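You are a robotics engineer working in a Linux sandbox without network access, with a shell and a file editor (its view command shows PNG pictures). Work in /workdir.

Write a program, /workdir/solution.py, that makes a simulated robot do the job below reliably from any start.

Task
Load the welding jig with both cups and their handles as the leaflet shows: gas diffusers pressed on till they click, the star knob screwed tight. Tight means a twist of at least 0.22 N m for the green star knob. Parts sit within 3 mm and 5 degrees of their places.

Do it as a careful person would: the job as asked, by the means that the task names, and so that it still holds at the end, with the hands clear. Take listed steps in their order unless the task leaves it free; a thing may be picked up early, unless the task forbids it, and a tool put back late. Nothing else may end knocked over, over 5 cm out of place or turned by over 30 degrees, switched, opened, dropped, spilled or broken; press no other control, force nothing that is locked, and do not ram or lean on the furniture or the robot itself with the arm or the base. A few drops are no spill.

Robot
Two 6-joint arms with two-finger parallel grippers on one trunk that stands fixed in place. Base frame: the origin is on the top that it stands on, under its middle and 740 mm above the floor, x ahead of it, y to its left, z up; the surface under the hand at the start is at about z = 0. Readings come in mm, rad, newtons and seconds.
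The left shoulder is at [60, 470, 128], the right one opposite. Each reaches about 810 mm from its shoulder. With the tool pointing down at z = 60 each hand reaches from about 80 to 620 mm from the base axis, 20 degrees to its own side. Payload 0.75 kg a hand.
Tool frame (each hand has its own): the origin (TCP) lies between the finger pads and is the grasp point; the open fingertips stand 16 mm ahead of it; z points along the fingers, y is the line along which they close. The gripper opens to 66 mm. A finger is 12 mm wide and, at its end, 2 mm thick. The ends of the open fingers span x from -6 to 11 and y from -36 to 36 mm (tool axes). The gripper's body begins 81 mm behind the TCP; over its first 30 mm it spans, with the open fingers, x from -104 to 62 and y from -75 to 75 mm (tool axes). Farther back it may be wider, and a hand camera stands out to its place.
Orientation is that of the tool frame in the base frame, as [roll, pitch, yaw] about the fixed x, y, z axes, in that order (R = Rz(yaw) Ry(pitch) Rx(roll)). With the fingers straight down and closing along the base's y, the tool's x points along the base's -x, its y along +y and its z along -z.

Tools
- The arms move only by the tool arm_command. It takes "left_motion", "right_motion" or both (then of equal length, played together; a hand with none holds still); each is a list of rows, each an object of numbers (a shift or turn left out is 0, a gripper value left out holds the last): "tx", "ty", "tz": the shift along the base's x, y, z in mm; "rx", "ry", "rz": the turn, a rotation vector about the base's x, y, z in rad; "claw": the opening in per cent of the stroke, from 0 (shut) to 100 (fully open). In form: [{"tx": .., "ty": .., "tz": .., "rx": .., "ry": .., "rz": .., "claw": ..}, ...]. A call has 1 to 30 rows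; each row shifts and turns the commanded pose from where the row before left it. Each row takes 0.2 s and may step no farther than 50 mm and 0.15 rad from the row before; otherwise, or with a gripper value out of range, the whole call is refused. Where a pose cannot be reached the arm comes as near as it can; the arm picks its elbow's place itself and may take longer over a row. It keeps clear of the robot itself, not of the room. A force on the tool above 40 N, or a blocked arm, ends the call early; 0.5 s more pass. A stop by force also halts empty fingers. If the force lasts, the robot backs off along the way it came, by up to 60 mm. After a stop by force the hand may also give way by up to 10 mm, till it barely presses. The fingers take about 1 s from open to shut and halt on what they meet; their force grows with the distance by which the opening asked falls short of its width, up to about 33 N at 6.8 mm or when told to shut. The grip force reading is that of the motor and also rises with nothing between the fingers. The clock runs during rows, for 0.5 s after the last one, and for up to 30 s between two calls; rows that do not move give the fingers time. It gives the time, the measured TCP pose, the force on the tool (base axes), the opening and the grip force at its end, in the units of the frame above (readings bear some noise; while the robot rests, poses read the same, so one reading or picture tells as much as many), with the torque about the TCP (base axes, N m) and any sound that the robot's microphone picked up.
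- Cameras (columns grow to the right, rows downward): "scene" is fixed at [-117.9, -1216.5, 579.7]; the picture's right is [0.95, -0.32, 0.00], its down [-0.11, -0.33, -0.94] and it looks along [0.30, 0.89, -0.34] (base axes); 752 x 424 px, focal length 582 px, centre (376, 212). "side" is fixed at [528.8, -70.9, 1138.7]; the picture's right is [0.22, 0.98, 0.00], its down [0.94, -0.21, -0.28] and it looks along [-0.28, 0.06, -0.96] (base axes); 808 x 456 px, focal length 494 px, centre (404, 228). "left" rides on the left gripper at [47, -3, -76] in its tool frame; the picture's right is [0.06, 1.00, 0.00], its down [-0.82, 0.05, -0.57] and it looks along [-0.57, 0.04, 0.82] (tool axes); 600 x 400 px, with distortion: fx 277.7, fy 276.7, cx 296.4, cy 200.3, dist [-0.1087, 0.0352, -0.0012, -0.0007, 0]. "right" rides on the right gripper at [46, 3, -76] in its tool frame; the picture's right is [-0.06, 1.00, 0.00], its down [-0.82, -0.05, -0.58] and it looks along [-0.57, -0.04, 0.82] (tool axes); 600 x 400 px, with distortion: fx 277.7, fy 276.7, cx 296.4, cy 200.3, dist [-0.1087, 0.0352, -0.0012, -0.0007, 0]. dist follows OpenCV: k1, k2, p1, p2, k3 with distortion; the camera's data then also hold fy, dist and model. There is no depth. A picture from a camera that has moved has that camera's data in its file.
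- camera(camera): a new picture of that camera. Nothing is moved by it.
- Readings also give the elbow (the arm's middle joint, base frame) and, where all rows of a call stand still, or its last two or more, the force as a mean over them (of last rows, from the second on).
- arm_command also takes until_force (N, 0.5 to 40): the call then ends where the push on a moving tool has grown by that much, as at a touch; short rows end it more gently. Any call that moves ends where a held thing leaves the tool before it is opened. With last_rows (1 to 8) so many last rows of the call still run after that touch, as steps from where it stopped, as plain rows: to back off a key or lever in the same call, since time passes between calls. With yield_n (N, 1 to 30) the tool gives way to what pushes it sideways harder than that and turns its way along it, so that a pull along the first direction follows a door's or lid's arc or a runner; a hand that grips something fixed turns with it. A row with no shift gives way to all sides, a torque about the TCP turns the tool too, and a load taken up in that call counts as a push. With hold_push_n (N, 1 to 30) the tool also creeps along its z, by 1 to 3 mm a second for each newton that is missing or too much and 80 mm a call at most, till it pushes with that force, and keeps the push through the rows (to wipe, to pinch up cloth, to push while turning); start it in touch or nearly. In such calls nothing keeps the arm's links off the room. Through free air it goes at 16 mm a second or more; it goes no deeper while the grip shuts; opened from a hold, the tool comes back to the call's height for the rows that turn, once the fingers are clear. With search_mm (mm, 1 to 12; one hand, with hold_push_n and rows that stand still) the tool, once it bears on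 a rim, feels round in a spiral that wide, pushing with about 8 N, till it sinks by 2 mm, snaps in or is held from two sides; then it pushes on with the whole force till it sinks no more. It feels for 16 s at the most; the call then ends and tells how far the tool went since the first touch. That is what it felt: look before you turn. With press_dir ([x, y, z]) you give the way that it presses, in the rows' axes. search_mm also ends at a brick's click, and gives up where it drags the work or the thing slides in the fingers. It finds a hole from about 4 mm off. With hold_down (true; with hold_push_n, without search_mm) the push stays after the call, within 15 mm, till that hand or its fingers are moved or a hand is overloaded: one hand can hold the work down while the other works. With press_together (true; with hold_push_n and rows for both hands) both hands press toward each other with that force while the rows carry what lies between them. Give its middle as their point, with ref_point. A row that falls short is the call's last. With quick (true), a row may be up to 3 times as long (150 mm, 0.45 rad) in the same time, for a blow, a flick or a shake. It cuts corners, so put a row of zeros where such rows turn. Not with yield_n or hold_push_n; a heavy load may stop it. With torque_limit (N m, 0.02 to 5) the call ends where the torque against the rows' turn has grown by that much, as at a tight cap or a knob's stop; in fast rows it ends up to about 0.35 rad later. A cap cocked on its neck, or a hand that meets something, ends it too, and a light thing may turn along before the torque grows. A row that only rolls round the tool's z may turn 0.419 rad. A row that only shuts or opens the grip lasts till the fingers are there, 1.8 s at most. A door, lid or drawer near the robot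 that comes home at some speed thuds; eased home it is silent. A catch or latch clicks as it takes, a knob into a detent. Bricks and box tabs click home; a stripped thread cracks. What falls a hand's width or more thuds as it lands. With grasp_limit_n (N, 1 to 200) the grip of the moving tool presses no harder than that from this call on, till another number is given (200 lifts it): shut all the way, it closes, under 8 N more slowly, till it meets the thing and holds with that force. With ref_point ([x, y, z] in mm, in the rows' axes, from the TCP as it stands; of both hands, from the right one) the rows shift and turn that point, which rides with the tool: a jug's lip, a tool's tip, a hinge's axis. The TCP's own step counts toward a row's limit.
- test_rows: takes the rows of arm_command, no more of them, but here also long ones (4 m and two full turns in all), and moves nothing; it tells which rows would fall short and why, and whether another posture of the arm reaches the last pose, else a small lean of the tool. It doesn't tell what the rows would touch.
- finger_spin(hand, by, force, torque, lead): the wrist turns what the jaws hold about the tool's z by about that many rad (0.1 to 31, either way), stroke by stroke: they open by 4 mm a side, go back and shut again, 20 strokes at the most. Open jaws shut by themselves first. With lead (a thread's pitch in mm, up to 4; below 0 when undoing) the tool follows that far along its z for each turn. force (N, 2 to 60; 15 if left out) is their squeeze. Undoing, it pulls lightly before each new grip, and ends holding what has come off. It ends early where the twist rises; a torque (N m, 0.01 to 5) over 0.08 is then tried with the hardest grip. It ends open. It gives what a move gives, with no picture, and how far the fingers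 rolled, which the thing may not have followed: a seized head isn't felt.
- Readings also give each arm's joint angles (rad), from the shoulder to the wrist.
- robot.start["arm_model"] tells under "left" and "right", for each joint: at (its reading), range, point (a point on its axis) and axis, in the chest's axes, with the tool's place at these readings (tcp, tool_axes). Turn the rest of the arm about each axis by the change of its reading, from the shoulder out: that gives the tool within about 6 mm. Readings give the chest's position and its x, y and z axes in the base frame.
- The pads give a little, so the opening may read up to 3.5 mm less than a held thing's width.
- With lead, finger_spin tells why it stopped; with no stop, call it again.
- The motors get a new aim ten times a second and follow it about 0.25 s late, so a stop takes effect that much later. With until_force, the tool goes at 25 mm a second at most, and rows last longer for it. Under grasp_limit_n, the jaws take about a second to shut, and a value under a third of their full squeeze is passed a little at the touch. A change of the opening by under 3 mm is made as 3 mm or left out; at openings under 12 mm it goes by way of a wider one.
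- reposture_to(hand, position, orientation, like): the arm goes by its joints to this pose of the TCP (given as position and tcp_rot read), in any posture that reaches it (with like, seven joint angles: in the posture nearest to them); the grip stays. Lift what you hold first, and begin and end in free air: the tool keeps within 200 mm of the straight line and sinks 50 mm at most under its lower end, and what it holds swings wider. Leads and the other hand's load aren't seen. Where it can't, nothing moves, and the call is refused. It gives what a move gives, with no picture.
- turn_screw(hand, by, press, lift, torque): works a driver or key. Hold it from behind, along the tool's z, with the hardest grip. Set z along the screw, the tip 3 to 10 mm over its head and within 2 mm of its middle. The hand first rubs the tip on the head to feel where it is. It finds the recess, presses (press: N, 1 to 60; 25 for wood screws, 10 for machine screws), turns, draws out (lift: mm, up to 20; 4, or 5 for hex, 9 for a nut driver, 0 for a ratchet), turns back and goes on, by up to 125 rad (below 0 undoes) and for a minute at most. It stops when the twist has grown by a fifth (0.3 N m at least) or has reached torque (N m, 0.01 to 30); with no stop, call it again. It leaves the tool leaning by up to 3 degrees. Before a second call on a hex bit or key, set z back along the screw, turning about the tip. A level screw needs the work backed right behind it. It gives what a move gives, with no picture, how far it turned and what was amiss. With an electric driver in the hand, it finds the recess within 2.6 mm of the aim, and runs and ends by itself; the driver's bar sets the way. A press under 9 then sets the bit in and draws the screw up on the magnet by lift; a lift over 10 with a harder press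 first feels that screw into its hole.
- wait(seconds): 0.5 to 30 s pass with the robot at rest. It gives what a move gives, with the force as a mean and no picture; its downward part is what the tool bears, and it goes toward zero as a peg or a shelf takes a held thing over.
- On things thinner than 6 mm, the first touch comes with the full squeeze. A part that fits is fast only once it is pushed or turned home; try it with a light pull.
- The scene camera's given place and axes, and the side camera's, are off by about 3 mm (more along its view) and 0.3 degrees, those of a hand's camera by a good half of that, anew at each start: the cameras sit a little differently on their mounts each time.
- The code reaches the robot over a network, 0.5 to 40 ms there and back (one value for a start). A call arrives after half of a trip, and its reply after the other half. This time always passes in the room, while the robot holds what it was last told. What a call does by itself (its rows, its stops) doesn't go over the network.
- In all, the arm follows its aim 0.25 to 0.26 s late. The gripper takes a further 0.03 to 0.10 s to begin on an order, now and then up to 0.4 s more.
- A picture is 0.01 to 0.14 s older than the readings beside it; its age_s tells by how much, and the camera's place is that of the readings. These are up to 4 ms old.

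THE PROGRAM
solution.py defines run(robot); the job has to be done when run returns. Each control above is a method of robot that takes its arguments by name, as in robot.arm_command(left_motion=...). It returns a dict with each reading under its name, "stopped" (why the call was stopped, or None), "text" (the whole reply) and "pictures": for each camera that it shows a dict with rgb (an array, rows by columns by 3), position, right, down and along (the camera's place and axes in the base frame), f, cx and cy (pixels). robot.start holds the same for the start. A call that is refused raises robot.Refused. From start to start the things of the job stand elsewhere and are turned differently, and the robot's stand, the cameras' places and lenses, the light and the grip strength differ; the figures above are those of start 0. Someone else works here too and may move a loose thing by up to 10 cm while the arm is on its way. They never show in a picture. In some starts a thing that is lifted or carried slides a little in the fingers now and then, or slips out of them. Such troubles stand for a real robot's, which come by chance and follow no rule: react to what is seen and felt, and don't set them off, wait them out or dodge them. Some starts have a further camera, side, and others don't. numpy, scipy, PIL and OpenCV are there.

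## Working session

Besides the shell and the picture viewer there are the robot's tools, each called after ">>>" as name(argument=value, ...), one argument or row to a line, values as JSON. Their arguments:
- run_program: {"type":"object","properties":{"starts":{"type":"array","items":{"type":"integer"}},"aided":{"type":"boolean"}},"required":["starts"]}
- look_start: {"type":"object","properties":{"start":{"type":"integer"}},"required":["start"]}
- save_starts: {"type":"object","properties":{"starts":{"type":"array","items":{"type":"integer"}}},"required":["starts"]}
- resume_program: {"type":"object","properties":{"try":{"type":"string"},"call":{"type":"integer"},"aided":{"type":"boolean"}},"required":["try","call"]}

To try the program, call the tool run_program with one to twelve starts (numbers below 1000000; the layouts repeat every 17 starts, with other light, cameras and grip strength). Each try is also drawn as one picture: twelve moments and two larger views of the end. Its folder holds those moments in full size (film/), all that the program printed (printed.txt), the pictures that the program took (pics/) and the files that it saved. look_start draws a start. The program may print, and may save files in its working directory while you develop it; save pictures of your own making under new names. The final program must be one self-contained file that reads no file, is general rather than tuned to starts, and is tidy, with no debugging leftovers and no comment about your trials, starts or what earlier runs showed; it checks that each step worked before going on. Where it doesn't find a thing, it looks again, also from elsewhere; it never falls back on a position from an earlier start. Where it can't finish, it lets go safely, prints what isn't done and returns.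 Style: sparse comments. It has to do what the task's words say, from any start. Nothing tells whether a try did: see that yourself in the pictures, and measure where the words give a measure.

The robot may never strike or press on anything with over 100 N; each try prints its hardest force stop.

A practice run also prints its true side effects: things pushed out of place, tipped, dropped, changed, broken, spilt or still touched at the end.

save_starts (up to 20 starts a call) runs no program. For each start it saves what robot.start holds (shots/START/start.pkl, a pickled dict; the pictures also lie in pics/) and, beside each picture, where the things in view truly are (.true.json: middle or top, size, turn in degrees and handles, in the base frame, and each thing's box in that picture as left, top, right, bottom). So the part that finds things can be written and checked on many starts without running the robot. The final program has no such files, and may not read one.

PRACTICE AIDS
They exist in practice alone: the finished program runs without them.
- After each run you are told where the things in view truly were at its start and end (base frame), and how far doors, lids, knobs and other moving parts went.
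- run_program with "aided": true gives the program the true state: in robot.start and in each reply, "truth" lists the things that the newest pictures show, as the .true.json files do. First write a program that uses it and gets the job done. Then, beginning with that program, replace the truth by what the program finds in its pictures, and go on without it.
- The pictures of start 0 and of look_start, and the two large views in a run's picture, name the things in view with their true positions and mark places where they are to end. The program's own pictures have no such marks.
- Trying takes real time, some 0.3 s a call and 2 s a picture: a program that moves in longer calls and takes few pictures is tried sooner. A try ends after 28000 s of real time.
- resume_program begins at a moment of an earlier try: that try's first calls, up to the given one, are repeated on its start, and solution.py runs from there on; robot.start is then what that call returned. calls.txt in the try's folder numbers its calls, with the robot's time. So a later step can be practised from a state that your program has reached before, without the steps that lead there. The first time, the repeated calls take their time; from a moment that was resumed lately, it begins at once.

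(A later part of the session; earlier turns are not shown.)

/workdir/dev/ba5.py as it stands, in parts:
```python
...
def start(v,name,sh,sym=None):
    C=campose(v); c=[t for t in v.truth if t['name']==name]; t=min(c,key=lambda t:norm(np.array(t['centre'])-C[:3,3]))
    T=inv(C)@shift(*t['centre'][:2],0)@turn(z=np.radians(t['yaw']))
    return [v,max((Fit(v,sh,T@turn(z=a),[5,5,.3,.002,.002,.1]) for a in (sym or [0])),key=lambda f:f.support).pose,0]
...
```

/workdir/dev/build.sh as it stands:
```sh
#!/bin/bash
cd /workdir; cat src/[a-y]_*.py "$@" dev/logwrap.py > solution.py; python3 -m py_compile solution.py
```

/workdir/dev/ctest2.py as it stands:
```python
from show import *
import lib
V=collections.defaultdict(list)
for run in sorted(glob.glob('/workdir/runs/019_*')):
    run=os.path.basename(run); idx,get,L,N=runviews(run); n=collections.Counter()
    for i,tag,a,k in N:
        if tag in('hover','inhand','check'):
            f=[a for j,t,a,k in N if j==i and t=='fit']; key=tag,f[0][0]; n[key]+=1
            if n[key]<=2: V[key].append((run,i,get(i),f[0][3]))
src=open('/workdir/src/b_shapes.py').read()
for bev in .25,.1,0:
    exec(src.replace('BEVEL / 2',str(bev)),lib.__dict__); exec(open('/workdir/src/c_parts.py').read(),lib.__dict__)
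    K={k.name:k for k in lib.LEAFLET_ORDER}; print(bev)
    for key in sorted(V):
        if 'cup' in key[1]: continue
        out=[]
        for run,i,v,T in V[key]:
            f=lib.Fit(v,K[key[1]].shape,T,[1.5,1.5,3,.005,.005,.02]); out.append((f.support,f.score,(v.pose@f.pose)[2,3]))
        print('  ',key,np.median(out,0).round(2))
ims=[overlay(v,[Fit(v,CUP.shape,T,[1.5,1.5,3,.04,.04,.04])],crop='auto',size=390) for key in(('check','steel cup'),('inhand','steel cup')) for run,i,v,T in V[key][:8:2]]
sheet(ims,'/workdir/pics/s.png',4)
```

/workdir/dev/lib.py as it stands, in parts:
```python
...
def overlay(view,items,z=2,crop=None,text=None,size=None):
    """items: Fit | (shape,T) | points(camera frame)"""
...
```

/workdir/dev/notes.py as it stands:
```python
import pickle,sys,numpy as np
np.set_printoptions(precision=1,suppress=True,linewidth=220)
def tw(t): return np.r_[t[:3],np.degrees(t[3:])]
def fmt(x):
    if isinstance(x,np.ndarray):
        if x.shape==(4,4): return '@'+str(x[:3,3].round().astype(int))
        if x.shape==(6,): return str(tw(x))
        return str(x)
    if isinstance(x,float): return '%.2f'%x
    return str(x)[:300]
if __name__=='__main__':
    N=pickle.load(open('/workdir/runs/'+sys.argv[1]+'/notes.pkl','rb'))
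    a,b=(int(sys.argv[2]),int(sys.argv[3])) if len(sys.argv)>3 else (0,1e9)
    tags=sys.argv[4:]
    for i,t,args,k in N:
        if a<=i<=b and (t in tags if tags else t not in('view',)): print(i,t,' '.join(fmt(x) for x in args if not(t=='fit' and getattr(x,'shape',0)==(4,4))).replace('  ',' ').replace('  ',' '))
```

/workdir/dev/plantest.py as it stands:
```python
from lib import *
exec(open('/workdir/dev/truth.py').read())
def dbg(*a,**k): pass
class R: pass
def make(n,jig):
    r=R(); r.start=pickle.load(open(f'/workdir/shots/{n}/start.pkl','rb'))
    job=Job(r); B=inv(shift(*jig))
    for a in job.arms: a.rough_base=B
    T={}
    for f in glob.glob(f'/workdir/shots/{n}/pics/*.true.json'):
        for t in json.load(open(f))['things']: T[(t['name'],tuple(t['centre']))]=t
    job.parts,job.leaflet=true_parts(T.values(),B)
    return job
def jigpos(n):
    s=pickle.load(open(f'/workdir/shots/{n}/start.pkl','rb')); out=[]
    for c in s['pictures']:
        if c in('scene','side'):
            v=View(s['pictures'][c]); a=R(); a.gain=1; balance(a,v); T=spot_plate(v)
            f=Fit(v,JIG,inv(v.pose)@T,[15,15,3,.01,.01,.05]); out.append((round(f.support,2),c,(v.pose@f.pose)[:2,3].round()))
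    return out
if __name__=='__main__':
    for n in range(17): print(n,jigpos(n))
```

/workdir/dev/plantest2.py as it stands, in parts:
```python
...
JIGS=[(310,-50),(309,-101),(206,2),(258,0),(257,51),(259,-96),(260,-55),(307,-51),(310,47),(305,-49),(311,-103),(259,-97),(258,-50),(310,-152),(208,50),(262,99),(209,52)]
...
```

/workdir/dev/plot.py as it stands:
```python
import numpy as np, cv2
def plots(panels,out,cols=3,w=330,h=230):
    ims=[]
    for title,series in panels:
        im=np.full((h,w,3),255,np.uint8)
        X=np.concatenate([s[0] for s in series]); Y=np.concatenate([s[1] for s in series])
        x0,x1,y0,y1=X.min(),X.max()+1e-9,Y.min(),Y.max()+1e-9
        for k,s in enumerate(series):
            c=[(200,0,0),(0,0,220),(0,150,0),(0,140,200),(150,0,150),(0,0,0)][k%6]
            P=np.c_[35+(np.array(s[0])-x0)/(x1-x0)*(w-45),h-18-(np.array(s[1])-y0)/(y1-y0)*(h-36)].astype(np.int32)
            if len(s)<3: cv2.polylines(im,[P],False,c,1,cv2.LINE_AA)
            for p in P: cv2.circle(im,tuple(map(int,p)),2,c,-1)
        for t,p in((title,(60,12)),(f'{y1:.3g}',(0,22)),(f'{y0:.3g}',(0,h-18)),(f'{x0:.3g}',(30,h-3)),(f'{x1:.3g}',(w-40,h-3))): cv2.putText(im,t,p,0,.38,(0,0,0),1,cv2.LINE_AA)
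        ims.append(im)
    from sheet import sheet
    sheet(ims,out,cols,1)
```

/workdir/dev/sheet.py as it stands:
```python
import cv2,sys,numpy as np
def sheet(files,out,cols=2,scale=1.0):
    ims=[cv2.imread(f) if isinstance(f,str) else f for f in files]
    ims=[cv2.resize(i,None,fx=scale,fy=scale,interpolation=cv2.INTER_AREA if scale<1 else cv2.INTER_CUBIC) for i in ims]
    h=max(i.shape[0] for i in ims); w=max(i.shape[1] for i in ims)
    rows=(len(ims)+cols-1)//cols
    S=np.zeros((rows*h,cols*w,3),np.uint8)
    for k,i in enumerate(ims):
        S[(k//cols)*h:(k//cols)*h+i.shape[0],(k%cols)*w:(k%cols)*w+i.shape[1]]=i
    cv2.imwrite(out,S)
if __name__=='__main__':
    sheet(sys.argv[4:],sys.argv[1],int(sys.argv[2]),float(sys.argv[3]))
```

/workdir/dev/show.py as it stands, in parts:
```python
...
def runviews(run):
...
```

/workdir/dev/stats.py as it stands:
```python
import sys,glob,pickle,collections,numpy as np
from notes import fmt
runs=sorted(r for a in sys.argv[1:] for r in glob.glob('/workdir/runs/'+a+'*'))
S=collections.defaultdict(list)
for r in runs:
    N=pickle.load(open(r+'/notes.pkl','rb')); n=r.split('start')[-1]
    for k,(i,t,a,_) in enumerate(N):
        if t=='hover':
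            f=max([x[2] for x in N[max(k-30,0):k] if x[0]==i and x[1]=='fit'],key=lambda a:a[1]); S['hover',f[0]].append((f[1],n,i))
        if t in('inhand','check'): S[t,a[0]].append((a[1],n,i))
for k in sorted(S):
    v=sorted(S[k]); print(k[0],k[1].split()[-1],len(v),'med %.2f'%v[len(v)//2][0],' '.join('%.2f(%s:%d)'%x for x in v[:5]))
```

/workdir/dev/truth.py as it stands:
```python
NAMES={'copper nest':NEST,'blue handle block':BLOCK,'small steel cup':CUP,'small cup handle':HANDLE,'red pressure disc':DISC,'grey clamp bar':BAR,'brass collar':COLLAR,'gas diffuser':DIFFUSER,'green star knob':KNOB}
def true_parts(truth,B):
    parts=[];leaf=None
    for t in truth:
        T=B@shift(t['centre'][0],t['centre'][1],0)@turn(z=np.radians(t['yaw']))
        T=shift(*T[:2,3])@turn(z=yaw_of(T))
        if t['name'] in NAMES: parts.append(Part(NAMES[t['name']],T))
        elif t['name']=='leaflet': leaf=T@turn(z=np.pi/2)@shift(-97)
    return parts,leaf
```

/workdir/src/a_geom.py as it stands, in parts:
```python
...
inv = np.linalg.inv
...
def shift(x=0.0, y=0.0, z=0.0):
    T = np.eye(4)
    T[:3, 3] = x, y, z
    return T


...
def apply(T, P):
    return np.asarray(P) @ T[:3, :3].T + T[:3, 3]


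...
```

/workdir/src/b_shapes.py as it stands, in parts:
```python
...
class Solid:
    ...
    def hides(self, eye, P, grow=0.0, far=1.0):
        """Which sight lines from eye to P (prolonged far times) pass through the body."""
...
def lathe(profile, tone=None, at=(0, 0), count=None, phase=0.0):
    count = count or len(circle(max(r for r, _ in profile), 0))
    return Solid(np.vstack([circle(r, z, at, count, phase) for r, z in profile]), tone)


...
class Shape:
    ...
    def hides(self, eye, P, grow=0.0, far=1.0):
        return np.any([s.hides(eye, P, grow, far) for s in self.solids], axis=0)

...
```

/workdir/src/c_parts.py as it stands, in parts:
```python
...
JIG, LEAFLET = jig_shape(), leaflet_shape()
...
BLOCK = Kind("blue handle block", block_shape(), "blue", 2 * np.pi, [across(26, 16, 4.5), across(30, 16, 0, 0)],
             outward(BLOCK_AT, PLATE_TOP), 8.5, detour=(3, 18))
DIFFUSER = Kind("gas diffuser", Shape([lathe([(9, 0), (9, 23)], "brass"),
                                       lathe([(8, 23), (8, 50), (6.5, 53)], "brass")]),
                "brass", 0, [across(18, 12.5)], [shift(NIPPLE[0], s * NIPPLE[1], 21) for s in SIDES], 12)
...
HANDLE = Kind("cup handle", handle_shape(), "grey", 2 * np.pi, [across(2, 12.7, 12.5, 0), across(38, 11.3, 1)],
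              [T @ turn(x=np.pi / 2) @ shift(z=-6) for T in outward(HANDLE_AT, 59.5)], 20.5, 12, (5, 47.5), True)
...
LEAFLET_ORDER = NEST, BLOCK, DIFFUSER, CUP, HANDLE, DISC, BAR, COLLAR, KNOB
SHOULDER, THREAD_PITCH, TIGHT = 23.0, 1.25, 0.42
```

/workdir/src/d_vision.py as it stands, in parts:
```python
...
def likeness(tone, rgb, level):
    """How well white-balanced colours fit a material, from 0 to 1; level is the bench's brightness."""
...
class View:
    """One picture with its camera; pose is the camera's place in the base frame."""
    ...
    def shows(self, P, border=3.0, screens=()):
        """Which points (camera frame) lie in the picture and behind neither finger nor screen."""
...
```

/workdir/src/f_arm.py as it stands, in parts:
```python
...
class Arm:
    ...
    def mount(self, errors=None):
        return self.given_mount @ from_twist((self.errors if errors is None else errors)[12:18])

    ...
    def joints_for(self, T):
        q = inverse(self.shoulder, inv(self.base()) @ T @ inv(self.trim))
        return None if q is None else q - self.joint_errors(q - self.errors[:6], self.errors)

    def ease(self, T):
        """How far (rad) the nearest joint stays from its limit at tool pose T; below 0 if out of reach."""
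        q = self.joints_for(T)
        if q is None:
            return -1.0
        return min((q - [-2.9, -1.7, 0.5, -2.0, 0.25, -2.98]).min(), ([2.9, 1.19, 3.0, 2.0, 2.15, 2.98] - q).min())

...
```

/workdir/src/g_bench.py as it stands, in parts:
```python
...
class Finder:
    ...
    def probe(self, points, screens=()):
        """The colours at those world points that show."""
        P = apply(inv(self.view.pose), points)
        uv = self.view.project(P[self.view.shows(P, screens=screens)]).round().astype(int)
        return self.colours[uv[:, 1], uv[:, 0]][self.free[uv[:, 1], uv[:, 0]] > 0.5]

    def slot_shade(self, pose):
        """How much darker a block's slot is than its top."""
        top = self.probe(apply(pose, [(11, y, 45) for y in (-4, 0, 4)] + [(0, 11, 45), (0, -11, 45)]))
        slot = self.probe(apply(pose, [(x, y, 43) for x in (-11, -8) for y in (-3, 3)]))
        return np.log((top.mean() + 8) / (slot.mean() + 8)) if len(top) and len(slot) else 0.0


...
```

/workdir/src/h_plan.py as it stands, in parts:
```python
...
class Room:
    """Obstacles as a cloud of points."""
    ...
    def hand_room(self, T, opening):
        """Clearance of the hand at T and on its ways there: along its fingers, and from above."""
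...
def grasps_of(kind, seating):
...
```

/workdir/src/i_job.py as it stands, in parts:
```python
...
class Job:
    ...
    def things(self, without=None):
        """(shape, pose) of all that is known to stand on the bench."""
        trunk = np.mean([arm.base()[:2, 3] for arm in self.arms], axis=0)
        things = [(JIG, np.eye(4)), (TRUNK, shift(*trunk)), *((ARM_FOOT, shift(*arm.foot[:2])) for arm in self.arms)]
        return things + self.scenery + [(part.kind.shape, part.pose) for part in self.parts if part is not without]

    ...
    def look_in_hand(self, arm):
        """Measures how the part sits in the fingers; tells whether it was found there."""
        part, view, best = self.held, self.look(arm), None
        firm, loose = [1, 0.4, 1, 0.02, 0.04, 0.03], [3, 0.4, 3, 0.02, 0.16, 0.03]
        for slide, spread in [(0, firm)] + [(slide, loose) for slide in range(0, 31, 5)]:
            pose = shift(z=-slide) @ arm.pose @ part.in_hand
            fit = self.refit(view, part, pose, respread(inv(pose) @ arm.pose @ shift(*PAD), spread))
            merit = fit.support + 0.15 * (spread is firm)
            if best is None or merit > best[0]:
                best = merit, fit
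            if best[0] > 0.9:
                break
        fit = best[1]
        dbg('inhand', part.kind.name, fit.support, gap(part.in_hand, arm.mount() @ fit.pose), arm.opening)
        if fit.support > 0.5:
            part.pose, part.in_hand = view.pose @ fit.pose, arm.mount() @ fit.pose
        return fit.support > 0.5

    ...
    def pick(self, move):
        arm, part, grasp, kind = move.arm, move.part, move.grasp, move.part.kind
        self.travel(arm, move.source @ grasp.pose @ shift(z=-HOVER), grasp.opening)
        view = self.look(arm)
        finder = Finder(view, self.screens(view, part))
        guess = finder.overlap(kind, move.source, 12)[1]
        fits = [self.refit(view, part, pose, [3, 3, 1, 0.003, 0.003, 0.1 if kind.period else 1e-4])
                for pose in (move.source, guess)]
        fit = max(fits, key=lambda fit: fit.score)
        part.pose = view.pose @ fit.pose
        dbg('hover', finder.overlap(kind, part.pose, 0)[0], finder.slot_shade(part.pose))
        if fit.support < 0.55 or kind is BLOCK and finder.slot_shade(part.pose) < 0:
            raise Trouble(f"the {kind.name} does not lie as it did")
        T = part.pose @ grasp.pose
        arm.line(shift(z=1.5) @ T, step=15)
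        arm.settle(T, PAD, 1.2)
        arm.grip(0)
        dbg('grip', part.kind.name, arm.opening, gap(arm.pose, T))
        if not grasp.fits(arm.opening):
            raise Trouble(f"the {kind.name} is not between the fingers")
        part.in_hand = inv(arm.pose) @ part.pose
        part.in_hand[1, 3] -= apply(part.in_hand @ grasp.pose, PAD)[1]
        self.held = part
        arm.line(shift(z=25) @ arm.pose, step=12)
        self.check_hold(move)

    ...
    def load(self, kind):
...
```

View /workdir/pics/s.png

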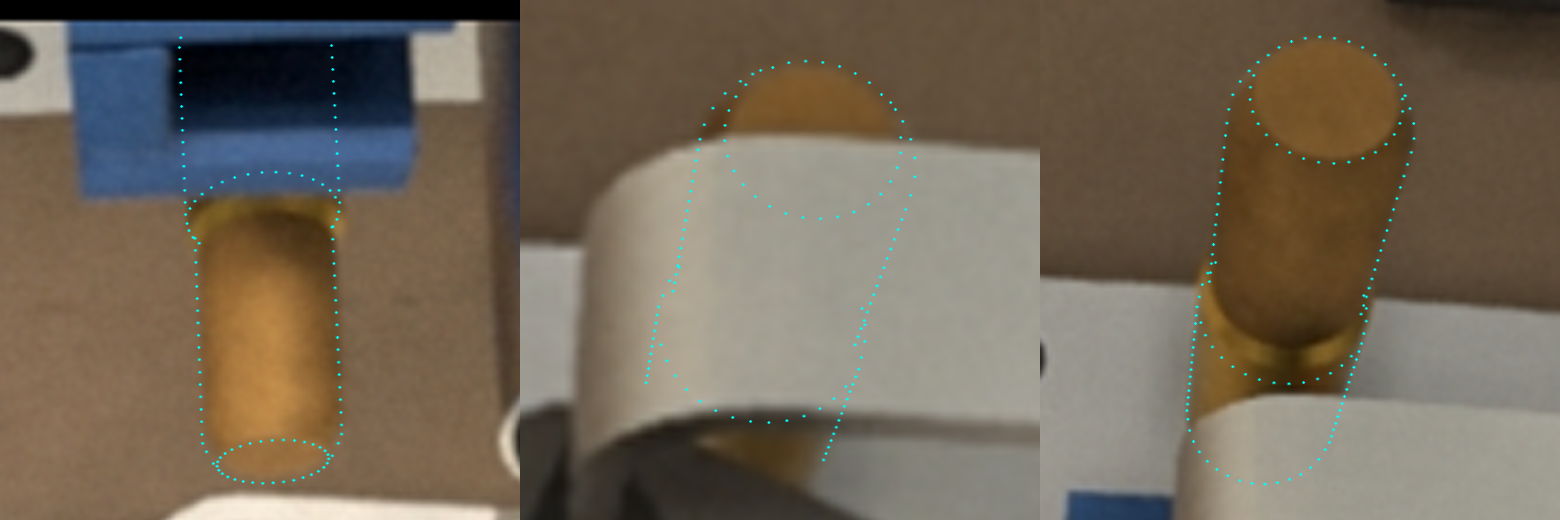

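```bash
cd /workdir && export OMP_NUM_THREADS=1 && python3 - <<'E'
p='src/c_parts.py'; s=open(p).read()
s=s.replace('lathe([(9, 0), (9, 23)], "brass")','lathe([(8.9, 0), (8.9, 25)], "brass")').replace('[(8, 23), (8, 50), (6.5, 53)]','[(7.85, 25), (7.85, 50), (6.3, 53)]')
s=s.replace('= 23.0, 1.25','= 26.5, 1.25')
open(p,'w').write(s)
p='src/g_bench.py'; s=open(p).read()
a=s.index('        top = self.probe('); b=s.index('        return np.log((top.mean()')
s=s[:a]+'''        eye = (inv(pose) @ self.view.pose)[:3, 3]
        mouth = np.array([(x, y, 43) for x in (-11, -8) for y in (-3, 3)])
        mouth = mouth[BLOCK.shape.hides(eye, mouth, -1, far=2) & ~BLOCK.shape.hides(eye, mouth)]
        top = self.probe(apply(pose, [(11, y, 45) for y in (-4, 0, 4)] + [(0, 11, 45), (0, -11, 45)]))
        slot = self.probe(apply(pose, mouth))
'''+s[b:]
open(p,'w').write(s)
p='src/i_job.py'; s=open(p).read()
s=s.replace('[3, 3, 1, 0.003, 0.003, 0.1 if','[3, 3, 2.5, 0.004, 0.004, 0.1 if')
s=s.replace('''        if fit.support > 0.5:
            part.pose, part.in_hand = view.pose @ fit.pose, arm.mount() @ fit.pose
        return fit.support > 0.5''','''        if fit.support > 0.4:
            part.pose, part.in_hand = view.pose @ fit.pose, arm.mount() @ fit.pose
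        return fit.support > 0.4''')
s=s.replace('finder.slot_shade(part.pose) < 0:','finder.slot_shade(part.pose) < -0.1:')
open(p,'w').write(s)
E
cd dev; sed -i 's/for bev in .25,.1,0/for bev in (.1,)/' ctest2.py; python3 ctest2.py | grep diff; cd ..; dev/build.sh
```

```text
   ('check', 'gas diffuser') [ 0.92 16.65 20.98]
   ('hover', 'gas diffuser') [ 0.86 11.92 -0.12]
   ('inhand', 'gas diffuser') [ 0.73 21.18 36.54]
```

>>> run_program(
  starts=[34,37,38,39],
)

```text
start 34: the program ran to its end; ended at 696 s after 444 calls; force stops 0; side effects: none; picture: runs/020_start34/film.png
truly, at the start (base frame, mm): copper nest middle [162.0, 162.0, 9.0], turned 32.0 degrees; blue handle block middle [462.0, 143.0, 23.0], turned 159.0 degrees; small steel cup middle [285.0, 236.0, 31.0], turned 16.0 degrees; small cup handle middle [392.0, 301.0, 6.0], turned 47.0 degrees; red pressure disc middle [478.0, 313.0, 16.0], turned -73.0 degrees; copper nest middle [361.0, -269.0, 9.0], turned 174.0 degrees; blue handle block middle [357.0, -357.0, 23.0], turned -50.0 degrees; small steel cup middle [288.0, -368.0, 31.0], turned 104.0 degrees; small cup handle middle [462.0, -286.0, 6.0], turned -111.0 degrees; red pressure disc middle [497.0, -354.0, 16.0], turned 99.0 degrees; grey clamp bar middle [447.0, 11.0, 6.0], turned -135.0 degrees; brass collar middle [265.0, 147.0, 6.0], turned -109.0 degrees; gas diffuser middle [215.0, 385.0, 27.0], turned -49.0 degrees; gas diffuser middle [169.0, -290.0, 27.0], turned -10.0 degrees; green star knob middle [439.0, -176.0, 12.0], turned 177.0 degrees; leaflet middle [653.0, -69.0, 133.0], turned -88.0 degrees
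truly, at the end (base frame, mm): copper nest middle [310.0, 10.0, 25.0], turned 136.0 degrees; blue handle block middle [310.0, 55.0, 39.0], turned 90.0 degrees; small steel cup middle [310.0, 10.0, 57.0], turned -31.0 degrees; small cup handle middle [310.0, -148.0, 60.0], turned -92.0 degrees; red pressure disc middle [310.0, 10.0, 98.0], turned -117.0 degrees; copper nest middle [310.0, -110.0, 25.0], turned 99.0 degrees; blue handle block middle [310.0, -155.0, 39.0], turned -90.0 degrees; small steel cup middle [310.0, -110.0, 57.0], turned 166.0 degrees; small cup handle middle [310.0, 48.0, 60.0], turned 91.0 degrees; red pressure disc middle [310.0, -110.0, 98.0], turned 143.0 degrees; grey clamp bar middle [309.0, -51.0, 104.0], turned -90.0 degrees; brass collar middle [310.0, -50.0, 116.0], turned -108.0 degrees; gas diffuser middle [353.0, 50.0, 48.0], turned -19.0 degrees; gas diffuser middle [353.0, -150.0, 48.0], turned -86.0 degrees; green star knob middle [310.0, -50.0, 134.0], turned 99.0 degrees

start 37: the program ran to its end; ended at 775 s after 461 calls; force stops 0; side effects: none; picture: runs/020_start37/film.png
truly, at the start (base frame, mm): copper nest middle [487.0, 350.0, 9.0], turned 32.0 degrees; blue handle block middle [385.0, 162.0, 23.0], turned -170.0 degrees; small steel cup middle [407.0, 505.0, 31.0], turned 118.0 degrees; small cup handle middle [300.0, 195.0, 6.0], turned 91.0 degrees; red pressure disc middle [210.0, 246.0, 16.0], turned 68.0 degrees; copper nest middle [377.0, 43.0, 9.0], turned 74.0 degrees; blue handle block middle [321.0, -193.0, 23.0], turned 142.0 degrees; small steel cup middle [266.0, -271.0, 31.0], turned 168.0 degrees; small cup handle middle [364.0, -318.0, 6.0], turned -80.0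 degrees; red pressure disc middle [257.0, -399.0, 16.0], turned -100.0 degrees; grey clamp bar middle [113.0, 223.0, 6.0], turned 63.0 degrees; brass collar middle [369.0, 366.0, 6.0], turned -97.0 degrees; gas diffuser middle [451.0, 95.0, 27.0], turned 95.0 degrees; gas diffuser middle [424.0, -223.0, 27.0], turned -46.0 degrees; green star knob middle [495.0, -336.0, 12.0], turned 46.0 degrees; leaflet middle [619.0, -19.0, 133.0], turned -81.0 degrees
truly, at the end (base frame, mm): copper nest middle [260.0, 60.0, 25.0], turned 92.0 degrees; blue handle block middle [260.0, 105.0, 39.0], turned 90.0 degrees; small steel cup middle [260.0, 60.0, 57.0], turned 28.0 degrees; small cup handle middle [259.0, 98.0, 60.0], turned 89.0 degrees; red pressure disc middle [260.0, 60.0, 98.0], turned 53.0 degrees; copper nest middle [260.0, -60.0, 25.0], turned 74.0 degrees; blue handle block middle [260.0, -105.0, 39.0], turned -90.0 degrees; small steel cup middle [260.0, -60.0, 57.0], turned -147.0 degrees; small cup handle middle [260.0, -98.0, 60.0], turned -92.0 degrees; red pressure disc middle [260.0, -60.0, 98.0], turned -55.0 degrees; grey clamp bar middle [260.0, 0.0, 104.0], turned 90.0 degrees; brass collar middle [260.0, 0.0, 116.0], turned -156.0 degrees; gas diffuser middle [303.0, 100.0, 48.0], turned -26.0 degrees; gas diffuser middle [303.0, -100.0, 48.0], turned -92.0 degrees; green star knob middle [260.0, 0.0, 134.0], turned -5.0 degrees; espresso mug middle [615.0, 573.0, 31.0], turned 110.0 degrees
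the copper nest is not between the fingers
the green star knob has slid in the fingers

start 38: the program ran to its end; ended at 756 s after 485 calls; force stops 0; side effects: none; picture: runs/020_start38/film.png
truly, at the start (base frame, mm): copper nest middle [202.0, 460.0, 9.0], turned -9.0 degrees; blue handle block middle [431.0, -71.0, 23.0], turned -46.0 degrees; small steel cup middle [287.0, 284.0, 31.0], turned -149.0 degrees; small cup handle middle [305.0, 360.0, 6.0], turned 115.0 degrees; red pressure disc middle [466.0, 166.0, 16.0], turned 4.0 degrees; copper nest middle [261.0, -222.0, 9.0], turned 78.0 degrees; blue handle block middle [267.0, -364.0, 23.0], turned -1.0 degrees; small steel cup middle [122.0, -175.0, 31.0], turned 49.0 degrees; small cup handle middle [342.0, -169.0, 6.0], turned -103.0 degrees; red pressure disc middle [412.0, -158.0, 16.0], turned -82.0 degrees; grey clamp bar middle [405.0, 50.0, 6.0], turned -88.0 degrees; brass collar middle [438.0, 227.0, 6.0], turned -148.0 degrees; gas diffuser middle [112.0, 194.0, 27.0], turned -149.0 degrees; gas diffuser middle [185.0, -186.0, 27.0], turned 93.0 degrees; green star knob middle [91.0, -278.0, 12.0], turned -149.0 degrees; espresso mug middle [623.0, 407.0, 31.0], turned -75.0 degrees
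truly, at the end (base frame, mm): copper nest middle [260.0, -10.0, 25.0], turned -144.0 degrees; blue handle block middle [260.0, 155.0, 39.0], turned 90.0 degrees; small steel cup middle [260.0, 109.0, 57.0], turned 166.0 degrees; small cup handle middle [260.0, 148.0, 60.0], turned 92.0 degrees; red pressure disc middle [260.0, 110.0, 98.0], turned -11.0 degrees; copper nest middle [260.0, 110.0, 25.0], turned 108.0 degrees; blue handle block middle [260.0, -55.0, 39.0], turned -90.0 degrees; small steel cup middle [260.0, -10.0, 57.0], turned 64.0 degrees; small cup handle middle [260.0, -48.0, 60.0], turned -92.0 degrees; red pressure disc middle [261.0, -10.0, 98.0], turned -67.0 degrees; grey clamp bar middle [260.0, 50.0, 104.0], turned -90.0 degrees; brass collar middle [260.0, 50.0, 116.0], turned 167.0 degrees; gas diffuser middle [303.0, 150.0, 48.0], turned -59.0 degrees; gas diffuser middle [303.0, -50.0, 48.0], turned 63.0 degrees; green star knob middle [260.0, 50.0, 134.0], turned 148.0 degrees; espresso mug middle [623.0, 407.0, 31.0], turned -75.0 degrees

start 39: the program ran to its end; ended at 457 s after 275 calls; force stops 0; side effects: none; picture: runs/020_start39/film.png
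truly, at the start (base frame, mm): copper nest middle [478.0, 283.0, 9.0], turned -141.0 degrees; blue handle block middle [411.0, -188.0, 23.0], turned 24.0 degrees; small steel cup middle [287.0, 222.0, 31.0], turned 171.0 degrees; small cup handle middle [295.0, 145.0, 6.0], turned 96.0 degrees; red pressure disc middle [81.0, 101.0, 16.0], turned 10.0 degrees; copper nest middle [342.0, -483.0, 9.0], turned -148.0 degrees; blue handle block middle [443.0, -100.0, 23.0], turned 147.0 degrees; small steel cup middle [317.0, -312.0, 31.0], turned -178.0 degrees; small cup handle middle [412.0, -402.0, 6.0], turned -92.0 degrees; red pressure disc middle [518.0, -472.0, 16.0], turned -46.0 degrees; grey clamp bar middle [384.0, -55.0, 6.0], turned -85.0 degrees; brass collar middle [261.0, 347.0, 6.0], turned 132.0 degrees; gas diffuser middle [363.0, 74.0, 27.0], turned 172.0 degrees; gas diffuser middle [419.0, -316.0, 27.0], turned -45.0 degrees; green star knob middle [418.0, 105.0, 12.0], turned -113.0 degrees; leaflet middle [617.0, -62.0, 133.0], turned -81.0 degrees
truly, at the end (base frame, mm): copper nest middle [260.0, -160.0, 25.0], turned 24.0 degrees; blue handle block middle [260.0, 6.0, 39.0], turned 90.0 degrees; small steel cup middle [260.0, -39.0, 57.0], turned 126.0 degrees; small cup handle middle [295.0, 145.0, 6.0], turned 96.0 degrees; red pressure disc middle [81.0, 101.0, 16.0], turned 10.0 degrees; copper nest middle [260.0, -40.0, 25.0], turned -103.0 degrees; blue handle block middle [260.0, -205.0, 39.0], turned -89.0 degrees; small steel cup middle [260.0, -159.0, 57.0], turned -118.0 degrees; small cup handle middle [260.0, -198.0, 60.0], turned -92.0 degrees; red pressure disc middle [518.0, -472.0, 16.0], turned -46.0 degrees;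 grey clamp bar middle [384.0, -55.0, 6.0], turned -85.0 degrees; brass collar middle [261.0, 347.0, 6.0], turned 132.0 degrees; gas diffuser middle [303.0, 0.0, 48.0], turned -116.0 degrees; gas diffuser middle [303.0, -200.0, 48.0], turned -91.0 degrees; green star knob middle [418.0, 105.0, 12.0], turned -113.0 degrees; espresso mug middle [615.0, 473.0, 31.0], turned 110.0 degrees
the gas diffuser has slid in the fingers
found no way to seat the cup handle
```

```bash
cd /workdir/dev && python3 stats.py 020 | cut -c1-90; for s in 34 37 38; do python3 notes.py 020_start$s 0 1000 stroke twist | tail -5; done; python3 notes.py 020_start39 150 300 move trouble inhand| cut -c1-120 | grep -v "steel\|inhand cup"; python3 notes.py 020_start37 370 440 move trouble inhand over sink check| cut -c1-120; ls ../runs/020_start34; tail -3 ../runs/020_start34/printed.txt
```

```text
check block 8 med 0.98 0.93(39:124) 0.97(37:133) 0.97(37:152) 0.97(34:112) 0.98(38:185)
check collar 3 med 0.84 0.79(34:382) 0.84(38:402) 0.85(37:375)
check nest 8 med 1.00 1.00(34:73) 1.00(34:92) 1.00(37:74) 1.00(37:111) 1.00(38:99)
check handle 7 med 0.88 0.67(34:258) 0.69(34:302) 0.88(37:270) 0.88(38:300) 0.90(37:291)
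check diffuser 8 med 0.91 0.83(37:179) 0.86(37:210) 0.88(34:164) 0.90(39:171) 0.91(34:200)
check knob 3 med 0.90 0.90(34:400) 0.90(37:411) 0.96(38:436)
check bar 3 med 0.90 0.89(34:360) 0.90(37:355) 0.91(38:381)
check disc 6 med 1.00 0.82(37:333) 0.96(34:323) 0.99(37:314) 1.00(34:341) 1.00(38:340)
check cup 8 med 0.71 0.48(37:249) 0.52(34:219) 0.62(39:230) 0.64(37:231) 0.71(38:280)
hover block 9 med 0.98 0.91(39:126) 0.94(37:113) 0.95(38:153) 0.97(34:94) 0.98(39:105)
hover collar 3 med 0.95 0.89(38:383) 0.95(37:357) 0.96(34:363)
hover nest 11 med 1.00 0.95(38:103) 0.98(39:76) 0.98(37:91) 0.99(38:116) 1.00(34:57)
hover handle 8 med 0.81 0.81(34:283) 0.81(37:273) 0.81(34:239) 0.81(38:282) 0.81(37:252)
hover diffuser 9 med 0.86 0.65(37:155) 0.82(39:145) 0.83(34:173) 0.84(39:186) 0.86(39:174)
hover knob 4 med 0.96 0.82(37:395) 0.84(37:378) 0.96(34:385) 0.96(38:415)
hover bar 3 med 1.00 0.98(37:336) 1.00(34:344) 1.00(38:363)
hover disc 6 med 1.00 0.96(34:326) 1.00(34:304) 1.00(37:294) 1.00(37:317) 1.00(38:323)
hover cup 8 med 0.88 0.78(37:234) 0.84(37:212) 0.86(38:264) 0.87(39:233) 0.88(34:203)
inhand block 34 med 0.90 0.75(37:121) 0.75(34:100) 0.75(34:102) 0.77(37:130) 0.77(34:109)
inhand collar 12 med 0.96 0.63(37:372) 0.74(34:379) 0.78(38:399) 0.92(34:368) 0.94(38:388)
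inhand nest 36 med 0.99 0.91(39:82) 0.92(39:80) 0.95(38:109) 0.97(34:64) 0.97(37:100)
inhand handle 30 med 0.86 0.41(37:287) 0.55(39:269) 0.60(38:316) 0.66(37:280) 0.74(34:271)
inhand diffuser 33 med 0.77 0.66(37:160) 0.68(37:168) 0.69(34:154) 0.69(37:162) 0.70(39:16
inhand knob 15 med 0.94 0.90(37:408) 0.91(37:405) 0.92(34:392) 0.94(37:385) 0.94(34:394)
inhand bar 12 med 0.96 0.91(34:348) 0.95(34:357) 0.95(37:352) 0.96(38:372) 0.96(34:352)
inhand disc 24 med 0.93 0.79(34:314) 0.83(37:324) 0.84(37:326) 0.86(37:311) 0.88(34:316)
inhand cup 32 med 0.57 0.48(37:240) 0.52(38:273) 0.52(37:246) 0.53(39:223) 0.53(39:227)
428 stroke True 2.88 0.03 38.00 1.95
432 stroke True 2.89 0.01 38.00 0.89
437 stroke False -0.71 -0.29 38.00 -0.18
438 twist -0.70 0.38 38.00
439 twist -0.60 0.42 38.00
449 stroke True 2.07 0.02 37.80 1.07
453 stroke False 1.12 -0.29 38.00 0.18
454 twist 1.14 0.35 37.80
455 twist 1.24 0.40 38.00
456 twist 1.34 0.45 37.80
466 stroke True 2.44 0.05 37.80 1.95
470 stroke True 2.44 0.02 37.80 0.88
478 stroke False -1.11 -0.33 37.80 -0.18
479 twist -1.09 0.38 37.80
480 twist -0.99 0.43 37.80
152 inhand gas diffuser 0.75 [ 0.4 0. -0.2 0.1 0.5 -0.1] 17.20
154 inhand gas diffuser 0.77 [ 0. -0. -0.2 -0.2 -0.1 -0.2] 17.20
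156 inhand gas diffuser 0.72 [ 0. -0. -0.3 -0. -0.2 -0.1] 17.20
161 inhand gas diffuser 0.70 [ 0.1 0. -0.3 0.2 0.3 -0. ] 17.20
171 move gas diffuser left 1.77 True @[-5 0 19] @[103 174 0] @[ 43 100 21]
178 inhand gas diffuser 0.89 [-3.7 0.6 29.5 -0.5 1.4 -0.2] 14.80
178 trouble the gas diffuser has slid in the fingers
184 move gas diffuser left 1.77 True @[-5 0 19] @[105 173 0] @[ 43 100 21]
190 inhand gas diffuser 0.81 [ 0.6 -0. -0.1 0.4 0.3 0.2] 17.20
192 inhand gas diffuser 0.82 [-0. 0. 0. -0. 0. -0.] 17.20
194 inhand gas diffuser 0.77 [-0.2 -0. 0.3 0.1 -0. 0. ] 17.20
201 inhand gas diffuser 0.79 [-0.1 -0. 0.2 0.1 -0. -0. ] 17.20
248 move cup handle right 3.62 True @[12 9 17] @[ 152 -302 0] @[ 6 -99 72]
370 sink 20.00 [-0.2 -0.1 20.1 0. -0. -0. ]
371 sink -1.50 [-0.2 -0.5 -0.8 -0.2 0. -0. ]
372 inhand brass collar 0.63 [ 0.2 -0. -0.2 0. -0.4 0. ] 20.80
375 check brass collar 0.85 [-0.2 0. 0.4 -0. -0.2 0. ]
375 move green star knob right 0.73 True @[-2 0 28] @[ 235 -336 0] @[ 0 0 129]
383 inhand green star knob 0.96 [ 0.3 0. 0.2 -0.3 0.8 -0.1] 37.80
385 inhand green star knob 0.94 [ 0.9 -0.1 7.9 0.1 -0.4 0.2] 37.80
385 trouble the green star knob has slid in the fingers
387 inhand green star knob 0.96 [ 0.4 0. -0.4 -0. 0.7 0.2] 37.80
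393 move green star knob right 0.73 True @[-2 0 28] @[ 237 -336 0] @[ 0 0 129]
401 inhand green star knob 0.94 [ 1.1 -0.1 0.1 -0.1 0.9 -0.1] 37.80
403 inhand green star knob 0.94 [-0.5 -0.1 0.5 0.1 -0.7 -0. ] 37.80
405 inhand green star knob 0.91 [ 0.1 0. -0. -0. 0.2 0. ] 37.80
405 over [-0.3 -0.3 15.7 -0.5 -0.1 0.2]
406 sink 8.00 [ 0.1 0.2 6.9 -0.1 -0.1 -0. ]
407 sink 5.80 [ 0.5 0.4 7. 0.1 -0.1 0. ]
408 inhand green star knob 0.90 [ 0.1 0.1 -0.1 -0.1 0.1 -0. ] 37.80
411 check green star knob 0.90 [0.2 0.5 7.4 0.6 0.1 0.1]
calls.txt
film
film.png
log.pkl
notes.pkl
pics
printed.txt
solution.py
```

```bash
cd /workdir/dev && python3 notes.py 020_start39 0 300 seen | grep "handle\|steel"; cat plantest2.py; python3 - <<'E'
import pickle
L=pickle.load(open('../runs/020_start39/log.pkl','rb'))
for i,(n,kw,r) in list(enumerate(L))[-6:]: print(i,n,r['stack'][-4:],round(r['cpu']))
E
```

```text
55 seen blue handle block 1.99 @[151 -88 0]
55 seen blue handle block 1.46 @[184 1 0]
55 seen blue handle block 0.45 @[123 733 0]
55 seen steel cup 0.96 @[ 57 -212 0]
55 seen steel cup 0.92 @[ 27 323 0]
55 seen steel cup 0.92 @[360 369 0]
55 seen steel cup 0.52 @[400 461 0]
55 seen steel cup 0.51 @[360 561 0]
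55 seen cup handle 1.05 @[ 152 -302 0]
55 seen cup handle 1.00 @[ 35 245 0]
55 seen cup handle 0.41 @[ 64 316 0]
55 seen cup handle 0.31 @[369 614 0]
from plantest import *
JIGS=[(310,-50),(309,-101),(206,2),(258,0),(257,51),(259,-96),(260,-55),(307,-51),(310,47),(305,-49),(311,-103),(259,-97),(258,-50),(310,-152),(208,50),(262,99),(209,52)]
def fake_allows(s,T,o):
    return norm((T@shift(z=-120))[:2,3]-s.foot[:2])+norm(T[:2,3]-s.foot[:2])>300
if __name__=='__main__':
  Arm.allows=fake_allows
  for n in map(int,sys.argv[1:]):
    job=make(n,JIGS[n]); job.scenery=[(LEAFLET,job.leaflet)] if job.leaflet is not None else []; t=time.time(); out=[]
    for kind in LEAFLET_ORDER:
        o=kind.name.split()[-1][:2]+':'
        for k in range(5):
            if not job.open_seats(kind): break
            m=job.next_move(kind)
            if m.cost==np.inf: o+=' XXX' if not job.missing(kind) else ' ?'; break
            o+=' %s%.1f'%(m.arm.name[0],m.cost)+('' if m.seating else '>(%d,%d)'%tuple(m.target[:2,3]))
            m.part.pose=shift(z=-kind.rest*m.seating)@m.target; m.part.seated=m.seating
        out.append(o)
    a=job.nearest_arm(np.zeros(2))
    print('%2d'%n,' '.join(out),'%.2f'%max(a.ease(shift(z=188)@s@DOWN) for s in KNOB.spins),'%.0fs'%(time.time()-t))
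270 arm_command ['let_go', 'grip', 'play', 'call'] 57
271 arm_command ['glide', 'follow', 'play', 'call'] 57
272 arm_command ['glide', 'follow', 'play', 'call'] 57
273 camera ['carry_out', 'check_seat', 'look', 'look'] 57
274 arm_command ['glide', 'follow', 'play', 'call'] 58
275 camera ['run'] 58
```

```bash
cd /workdir/dev && export OMP_NUM_THREADS=1 && cat plantest.py | head -30; python3 - <<'E'
from plantest2 import *
N=pickle.load(open('../runs/020_start39/log.pkl','rb')); print(np.array(N[0][2]['arm_model']['left']['range']).T)
for n in 5,13:
  job=make(n,JIGS[n]); job.scenery=[(LEAFLET,job.leaflet)] if job.leaflet is not None else []
  for kind in LEAFLET_ORDER[:4]:
    for p,s in zip([p for p in job.parts if p.kind is kind],kind.seats): p.pose=s; p.seated=True
  h=[p for p in job.parts if p.kind is HANDLE][0]; room=Room(job.things(h))
  seat=HANDLE.seats[0]
  for arm in job.arms:
    for g in grasps_of(HANDLE,True):
        for sp in HANDLE.spins:
            T=shift(z=12)@seat@sp@g.pose
            if T[2,2]<-.4:
                e=[arm.ease(P) for P in (T,shift(z=50)@T,T@shift(z=-70))]
                if e[0]>-.1: print(n,arm.name,T[:3,2].round(2),'cam',T[2,0]>0,np.round(e,2),arm.joints_for(T),'clear %.1f'%room.hand_room(T,g.opening))
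E
```

```text
from lib import *
exec(open('/workdir/dev/truth.py').read())
def dbg(*a,**k): pass
class R: pass
def make(n,jig):
    r=R(); r.start=pickle.load(open(f'/workdir/shots/{n}/start.pkl','rb'))
    job=Job(r); B=inv(shift(*jig))
    for a in job.arms: a.rough_base=B
    T={}
    for f in glob.glob(f'/workdir/shots/{n}/pics/*.true.json'):
        for t in json.load(open(f))['things']: T[(t['name'],tuple(t['centre']))]=t
    job.parts,job.leaflet=true_parts(T.values(),B)
    return job
def jigpos(n):
    s=pickle.load(open(f'/workdir/shots/{n}/start.pkl','rb')); out=[]
    for c in s['pictures']:
        if c in('scene','side'):
            v=View(s['pictures'][c]); a=R(); a.gain=1; balance(a,v); T=spot_plate(v)
            f=Fit(v,JIG,inv(v.pose)@T,[15,15,3,.01,.01,.05]); out.append((round(f.support,2),c,(v.pose@f.pose)[:2,3].round()))
    return out
if __name__=='__main__':
    for n in range(17): print(n,jigpos(n))
[[-3.05 -1.82  0.    0.03 -3.05 -1.83 -3.05]
 [ 3.05  1.22  0.    3.11  3.05  2.2   3.05]]
5 left [ 0.77 -0.   -0.64] cam True [0.67 0.75 0.75] [-1.5   0.52  1.6   0.97  1.18  1.17] clear -12.7
5 left [-0.77 -0.   -0.64] cam True [ 0.16  0.03 -1.  ] [-0.89  1.01  0.67 -0.71  1.99 -1.01] clear 4.7
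5 left [ 0.71 -0.   -0.71] cam True [0.69 0.76 0.77] [-1.48  0.5   1.59  0.88  1.15  1.25] clear -0.7
5 left [-0.71 -0.   -0.71] cam True [ 0.23  0.11 -1.  ] [-0.91  0.95  0.74 -0.64  1.92 -0.98] clear 6.0
5 left [ 0.82 -0.   -0.57] cam True [0.65 0.73 0.72] [-1.53  0.54  1.62  1.06  1.22  1.09] clear -5.3
5 left [-0.82 -0.   -0.57] cam True [ 0.09 -0.07 -1.  ] [-0.88  1.08  0.59 -0.79  2.06 -1.05] clear 3.3
5 left [ 0.64  0.   -0.77] cam True [0.7  0.77 0.79] [-1.45  0.49  1.57  0.78  1.13  1.33] clear 0.3
5 left [-0.64 -0.   -0.77] cam True [ 0.29  0.18 -1.  ] [-0.93  0.9   0.81 -0.56  1.85 -0.97] clear -0.4
5 left [-0.77  0.   -0.64] cam False [ 0.17  0.05 -1.  ] [-0.9   0.99  0.7  -0.71  1.98  2.13] clear 4.7
5 left [ 0.77  0.   -0.64] cam False [0.68 0.76 0.75] [-1.49  0.51  1.6   0.97  1.18 -1.96] clear -9.6
5 left [-0.71  0.   -0.71] cam False [ 0.24  0.12 -1.  ] [-0.91  0.93  0.77 -0.64  1.91  2.15] clear 6.0
5 left [ 0.71  0.   -0.71] cam False [0.7  0.77 0.78] [-1.47  0.49  1.58  0.88  1.15 -1.88] clear -5.5
5 left [-0.82  0.   -0.57] cam False [ 0.1  -0.03 -1.  ] [-0.88  1.05  0.62 -0.79  2.05  2.09] clear 3.4
5 left [ 0.82  0.   -0.57] cam False [0.66 0.74 0.73] [-1.52  0.53  1.61  1.06  1.22 -2.03] clear -1.0
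5 left [-0.64 -0.   -0.77] cam False [ 0.31  0.18 -1.  ] [-0.93  0.88  0.84 -0.57  1.84  2.17] clear -0.4
5 left [ 0.64  0.   -0.77] cam False [0.71 0.78 0.79] [-1.44  0.48  1.56  0.78  1.13 -1.79] clear 0.3
5 right [ 0.77 -0.   -0.64] cam True [0.58 0.65 0.65] [ 1.51  0.61  1.44 -0.95  1.22 -1.23] clear -12.7
5 right [ 0.71 -0.   -0.71] cam True [0.6  0.67 0.67] [ 1.48  0.59  1.43 -0.86  1.2  -1.3 ] clear -0.7
5 right [ 0.82 -0.   -0.57] cam True [0.56 0.64 0.62] [ 1.53  0.63  1.46 -1.04  1.25 -1.16] clear -5.3
5 right [ 0.64  0.   -0.77] cam True [0.61 0.67 0.69] [ 1.45  0.58  1.41 -0.76  1.19 -1.38] clear 0.3
5 right [-0.64 -0.   -0.77] cam True [-0.06 -1.   -1.  ] [0.96 1.09 0.44 0.61 1.99 1.1 ] clear -0.4
5 right [ 0.77  0.   -0.64] cam False [0.59 0.66 0.66] [ 1.5   0.6   1.44 -0.95  1.23  1.9 ] clear -9.6
5 right [ 0.71  0.   -0.71] cam False [0.61 0.67 0.68] [ 1.47  0.58  1.42 -0.85  1.2   1.82] clear -5.5
5 right [ 0.82  0.   -0.57] cam False [0.57 0.65 0.63] [ 1.52  0.62  1.45 -1.04  1.26  1.96] clear -1.0
5 right [-0.64 -0.   -0.77] cam False [-0.01 -1.   -1.  ] [ 0.96  1.06  0.49  0.61  1.97 -2.04] clear -0.4
5 right [ 0.64  0.   -0.77] cam False [0.62 0.67 0.69] [ 1.44  0.57  1.4  -0.76  1.19  1.75] clear 0.3
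13 left [ 0.77 -0.   -0.64] cam True [0.48 0.54 0.56] [-1.41  0.71  1.26  0.94  1.2   1.36] clear 11.2
13 left [ 0.71 -0.   -0.71] cam True [0.49 0.55 0.57] [-1.39  0.7   1.23  0.84  1.2   1.43] clear 10.7
13 left [ 0.82 -0.   -0.57] cam True [0.47 0.54 0.54] [-1.43  0.72  1.28  1.04  1.22  1.28] clear 3.5
13 left [ 0.64  0.   -0.77] cam True [0.5  0.55 0.58] [-1.36  0.69  1.2   0.74  1.19  1.51] clear 0.3
13 left [ 0.77  0.   -0.64] cam False [0.49 0.55 0.57] [-1.4   0.7   1.25  0.94  1.21 -1.77] clear 11.2
13 left [ 0.71  0.   -0.71] cam False [0.5  0.55 0.58] [-1.38  0.69  1.22  0.84  1.2  -1.69] clear 10.7
13 left [ 0.82  0.   -0.57] cam False [0.48 0.54 0.55] [-1.42  0.71  1.27  1.04  1.22 -1.84] clear 8.3
13 left [ 0.64  0.   -0.77] cam False [0.5  0.55 0.58] [-1.35  0.69  1.19  0.74  1.2  -1.61] clear 0.3
13 right [ 0.77 -0.   -0.64] cam True [0.73 0.81 0.82] [ 1.38  0.46  1.7  -1.03  1.07 -1.19] clear 11.2
13 right [ 0.71 -0.   -0.71] cam True [0.74 0.82 0.84] [ 1.35  0.45  1.67 -0.92  1.05 -1.29] clear 10.7
13 right [-0.71 -0.   -0.71] cam True [ 0.04 -1.   -1.  ] [0.81 1.06 0.54 0.62 2.06 0.96] clear 6.0
13 right [ 0.82 -0.   -0.57] cam True [0.71 0.79 0.79] [ 1.41  0.48  1.71 -1.13  1.11 -1.1 ] clear 3.5
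13 right [ 0.64  0.   -0.77] cam True [0.75 0.82 0.85] [ 1.33  0.44  1.65 -0.81  1.03 -1.39] clear 0.3
13 right [-0.64 -0.   -0.77] cam True [ 0.16 -0.03 -1.  ] [0.83 0.98 0.66 0.54 1.96 0.92] clear -0.4
13 right [-0.77  0.   -0.64] cam False [-0.06 -1.   -1.  ] [ 0.8   1.12  0.44  0.71  2.14 -2.12] clear 4.7
13 right [ 0.77  0.   -0.64] cam False [0.73 0.81 0.83] [ 1.37  0.46  1.69 -1.02  1.07  1.93] clear 11.2
13 right [-0.71  0.   -0.71] cam False [ 0.08 -0.16 -1.  ] [ 0.82  1.03  0.58  0.62  2.04 -2.18] clear 6.0
13 right [ 0.71  0.   -0.71] cam False [0.75 0.82 0.85] [ 1.34  0.44  1.66 -0.92  1.05  1.83] clear 10.7
13 right [ 0.82  0.   -0.57] cam False [0.72 0.8  0.8 ] [ 1.4   0.47  1.71 -1.12  1.11  2.02] clear 8.3
13 right [-0.64 -0.   -0.77] cam False [ 0.19  0.02 -1.  ] [ 0.84  0.95  0.69  0.54  1.95 -2.22] clear -0.4
13 right [ 0.64  0.   -0.77] cam False [0.75 0.82 0.86] [ 1.31  0.44  1.64 -0.81  1.03  1.73] clear 0.3
```

```bash
cd /workdir/dev && export OMP_NUM_THREADS=1 && python3 - <<'E'
from lib import *
ims=[]
for n in 0,5,9:
    s=pickle.load(open(f'/workdir/shots/{n}/start.pkl','rb')); v=View(s['pictures']['scene'])
    P=np.array([(x,0,z) for x in (0,-100,-200) for z in range(0,701,100)],float); P=apply(inv(v.pose),P)
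    ims.append(overlay(v,[P],crop='auto',size=520))
sheet(ims,'/workdir/pics/s.png',3)
E
```

```text
(no output)
```

View /workdir/pics/s.png

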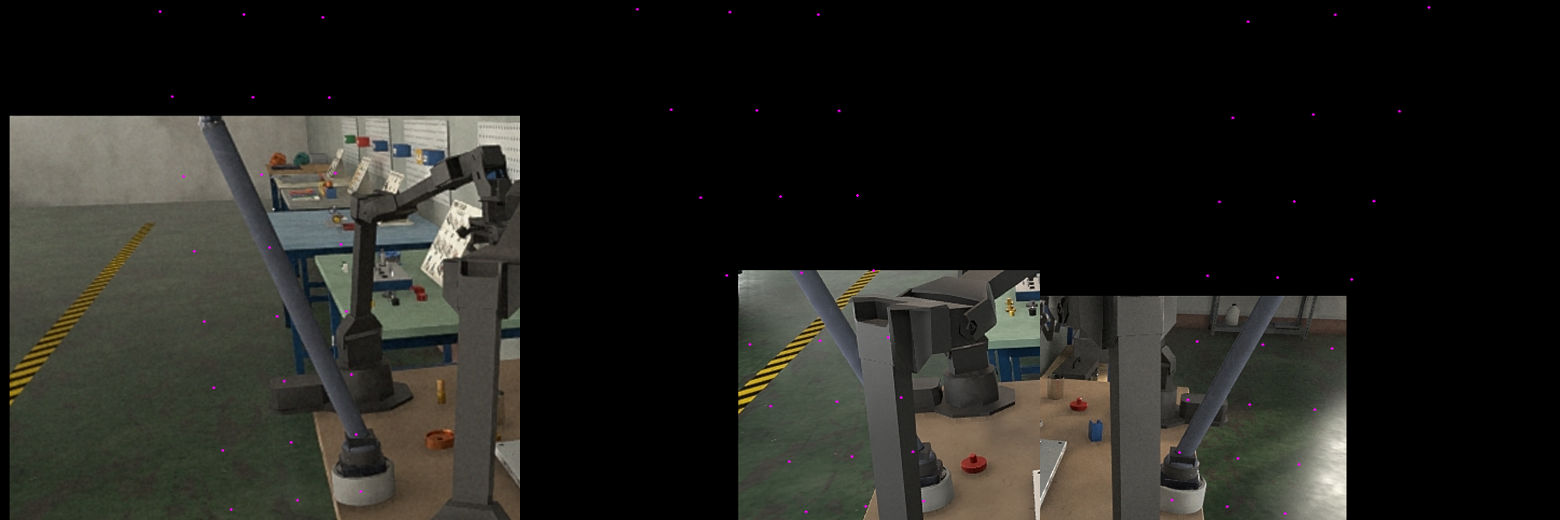

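```bash
cd /workdir/dev && export OMP_NUM_THREADS=1 && python3 - <<'E'
from show import *
idx,get,L,N=runviews('019_start36'); ims=[]
for i in [j for j in idx if 347<j<392]:
    v=get(i); c=np.array([287,-272,25.]); P=apply(inv(v.pose),c+np.array(list(itertools.product((-45,45),(-45,45),(0,)))))
    if v.shows(apply(inv(v.pose),c[None]))[0]:
        ims.append(overlay(v,[P],crop='auto',size=260,text=str(i)))
        w=View.__new__(View); w.__dict__.update(v.__dict__); w.rgb=np.repeat(likeness('grey',cv2.GaussianBlur(v.rgb,(0,0),.7),v.level)[...,None],3,2)*255
        ims.append(overlay(w,[P],crop='auto',size=260))
sheet(ims[:18],'/workdir/pics/s.png',6)
E
```

```text
(no output)
```

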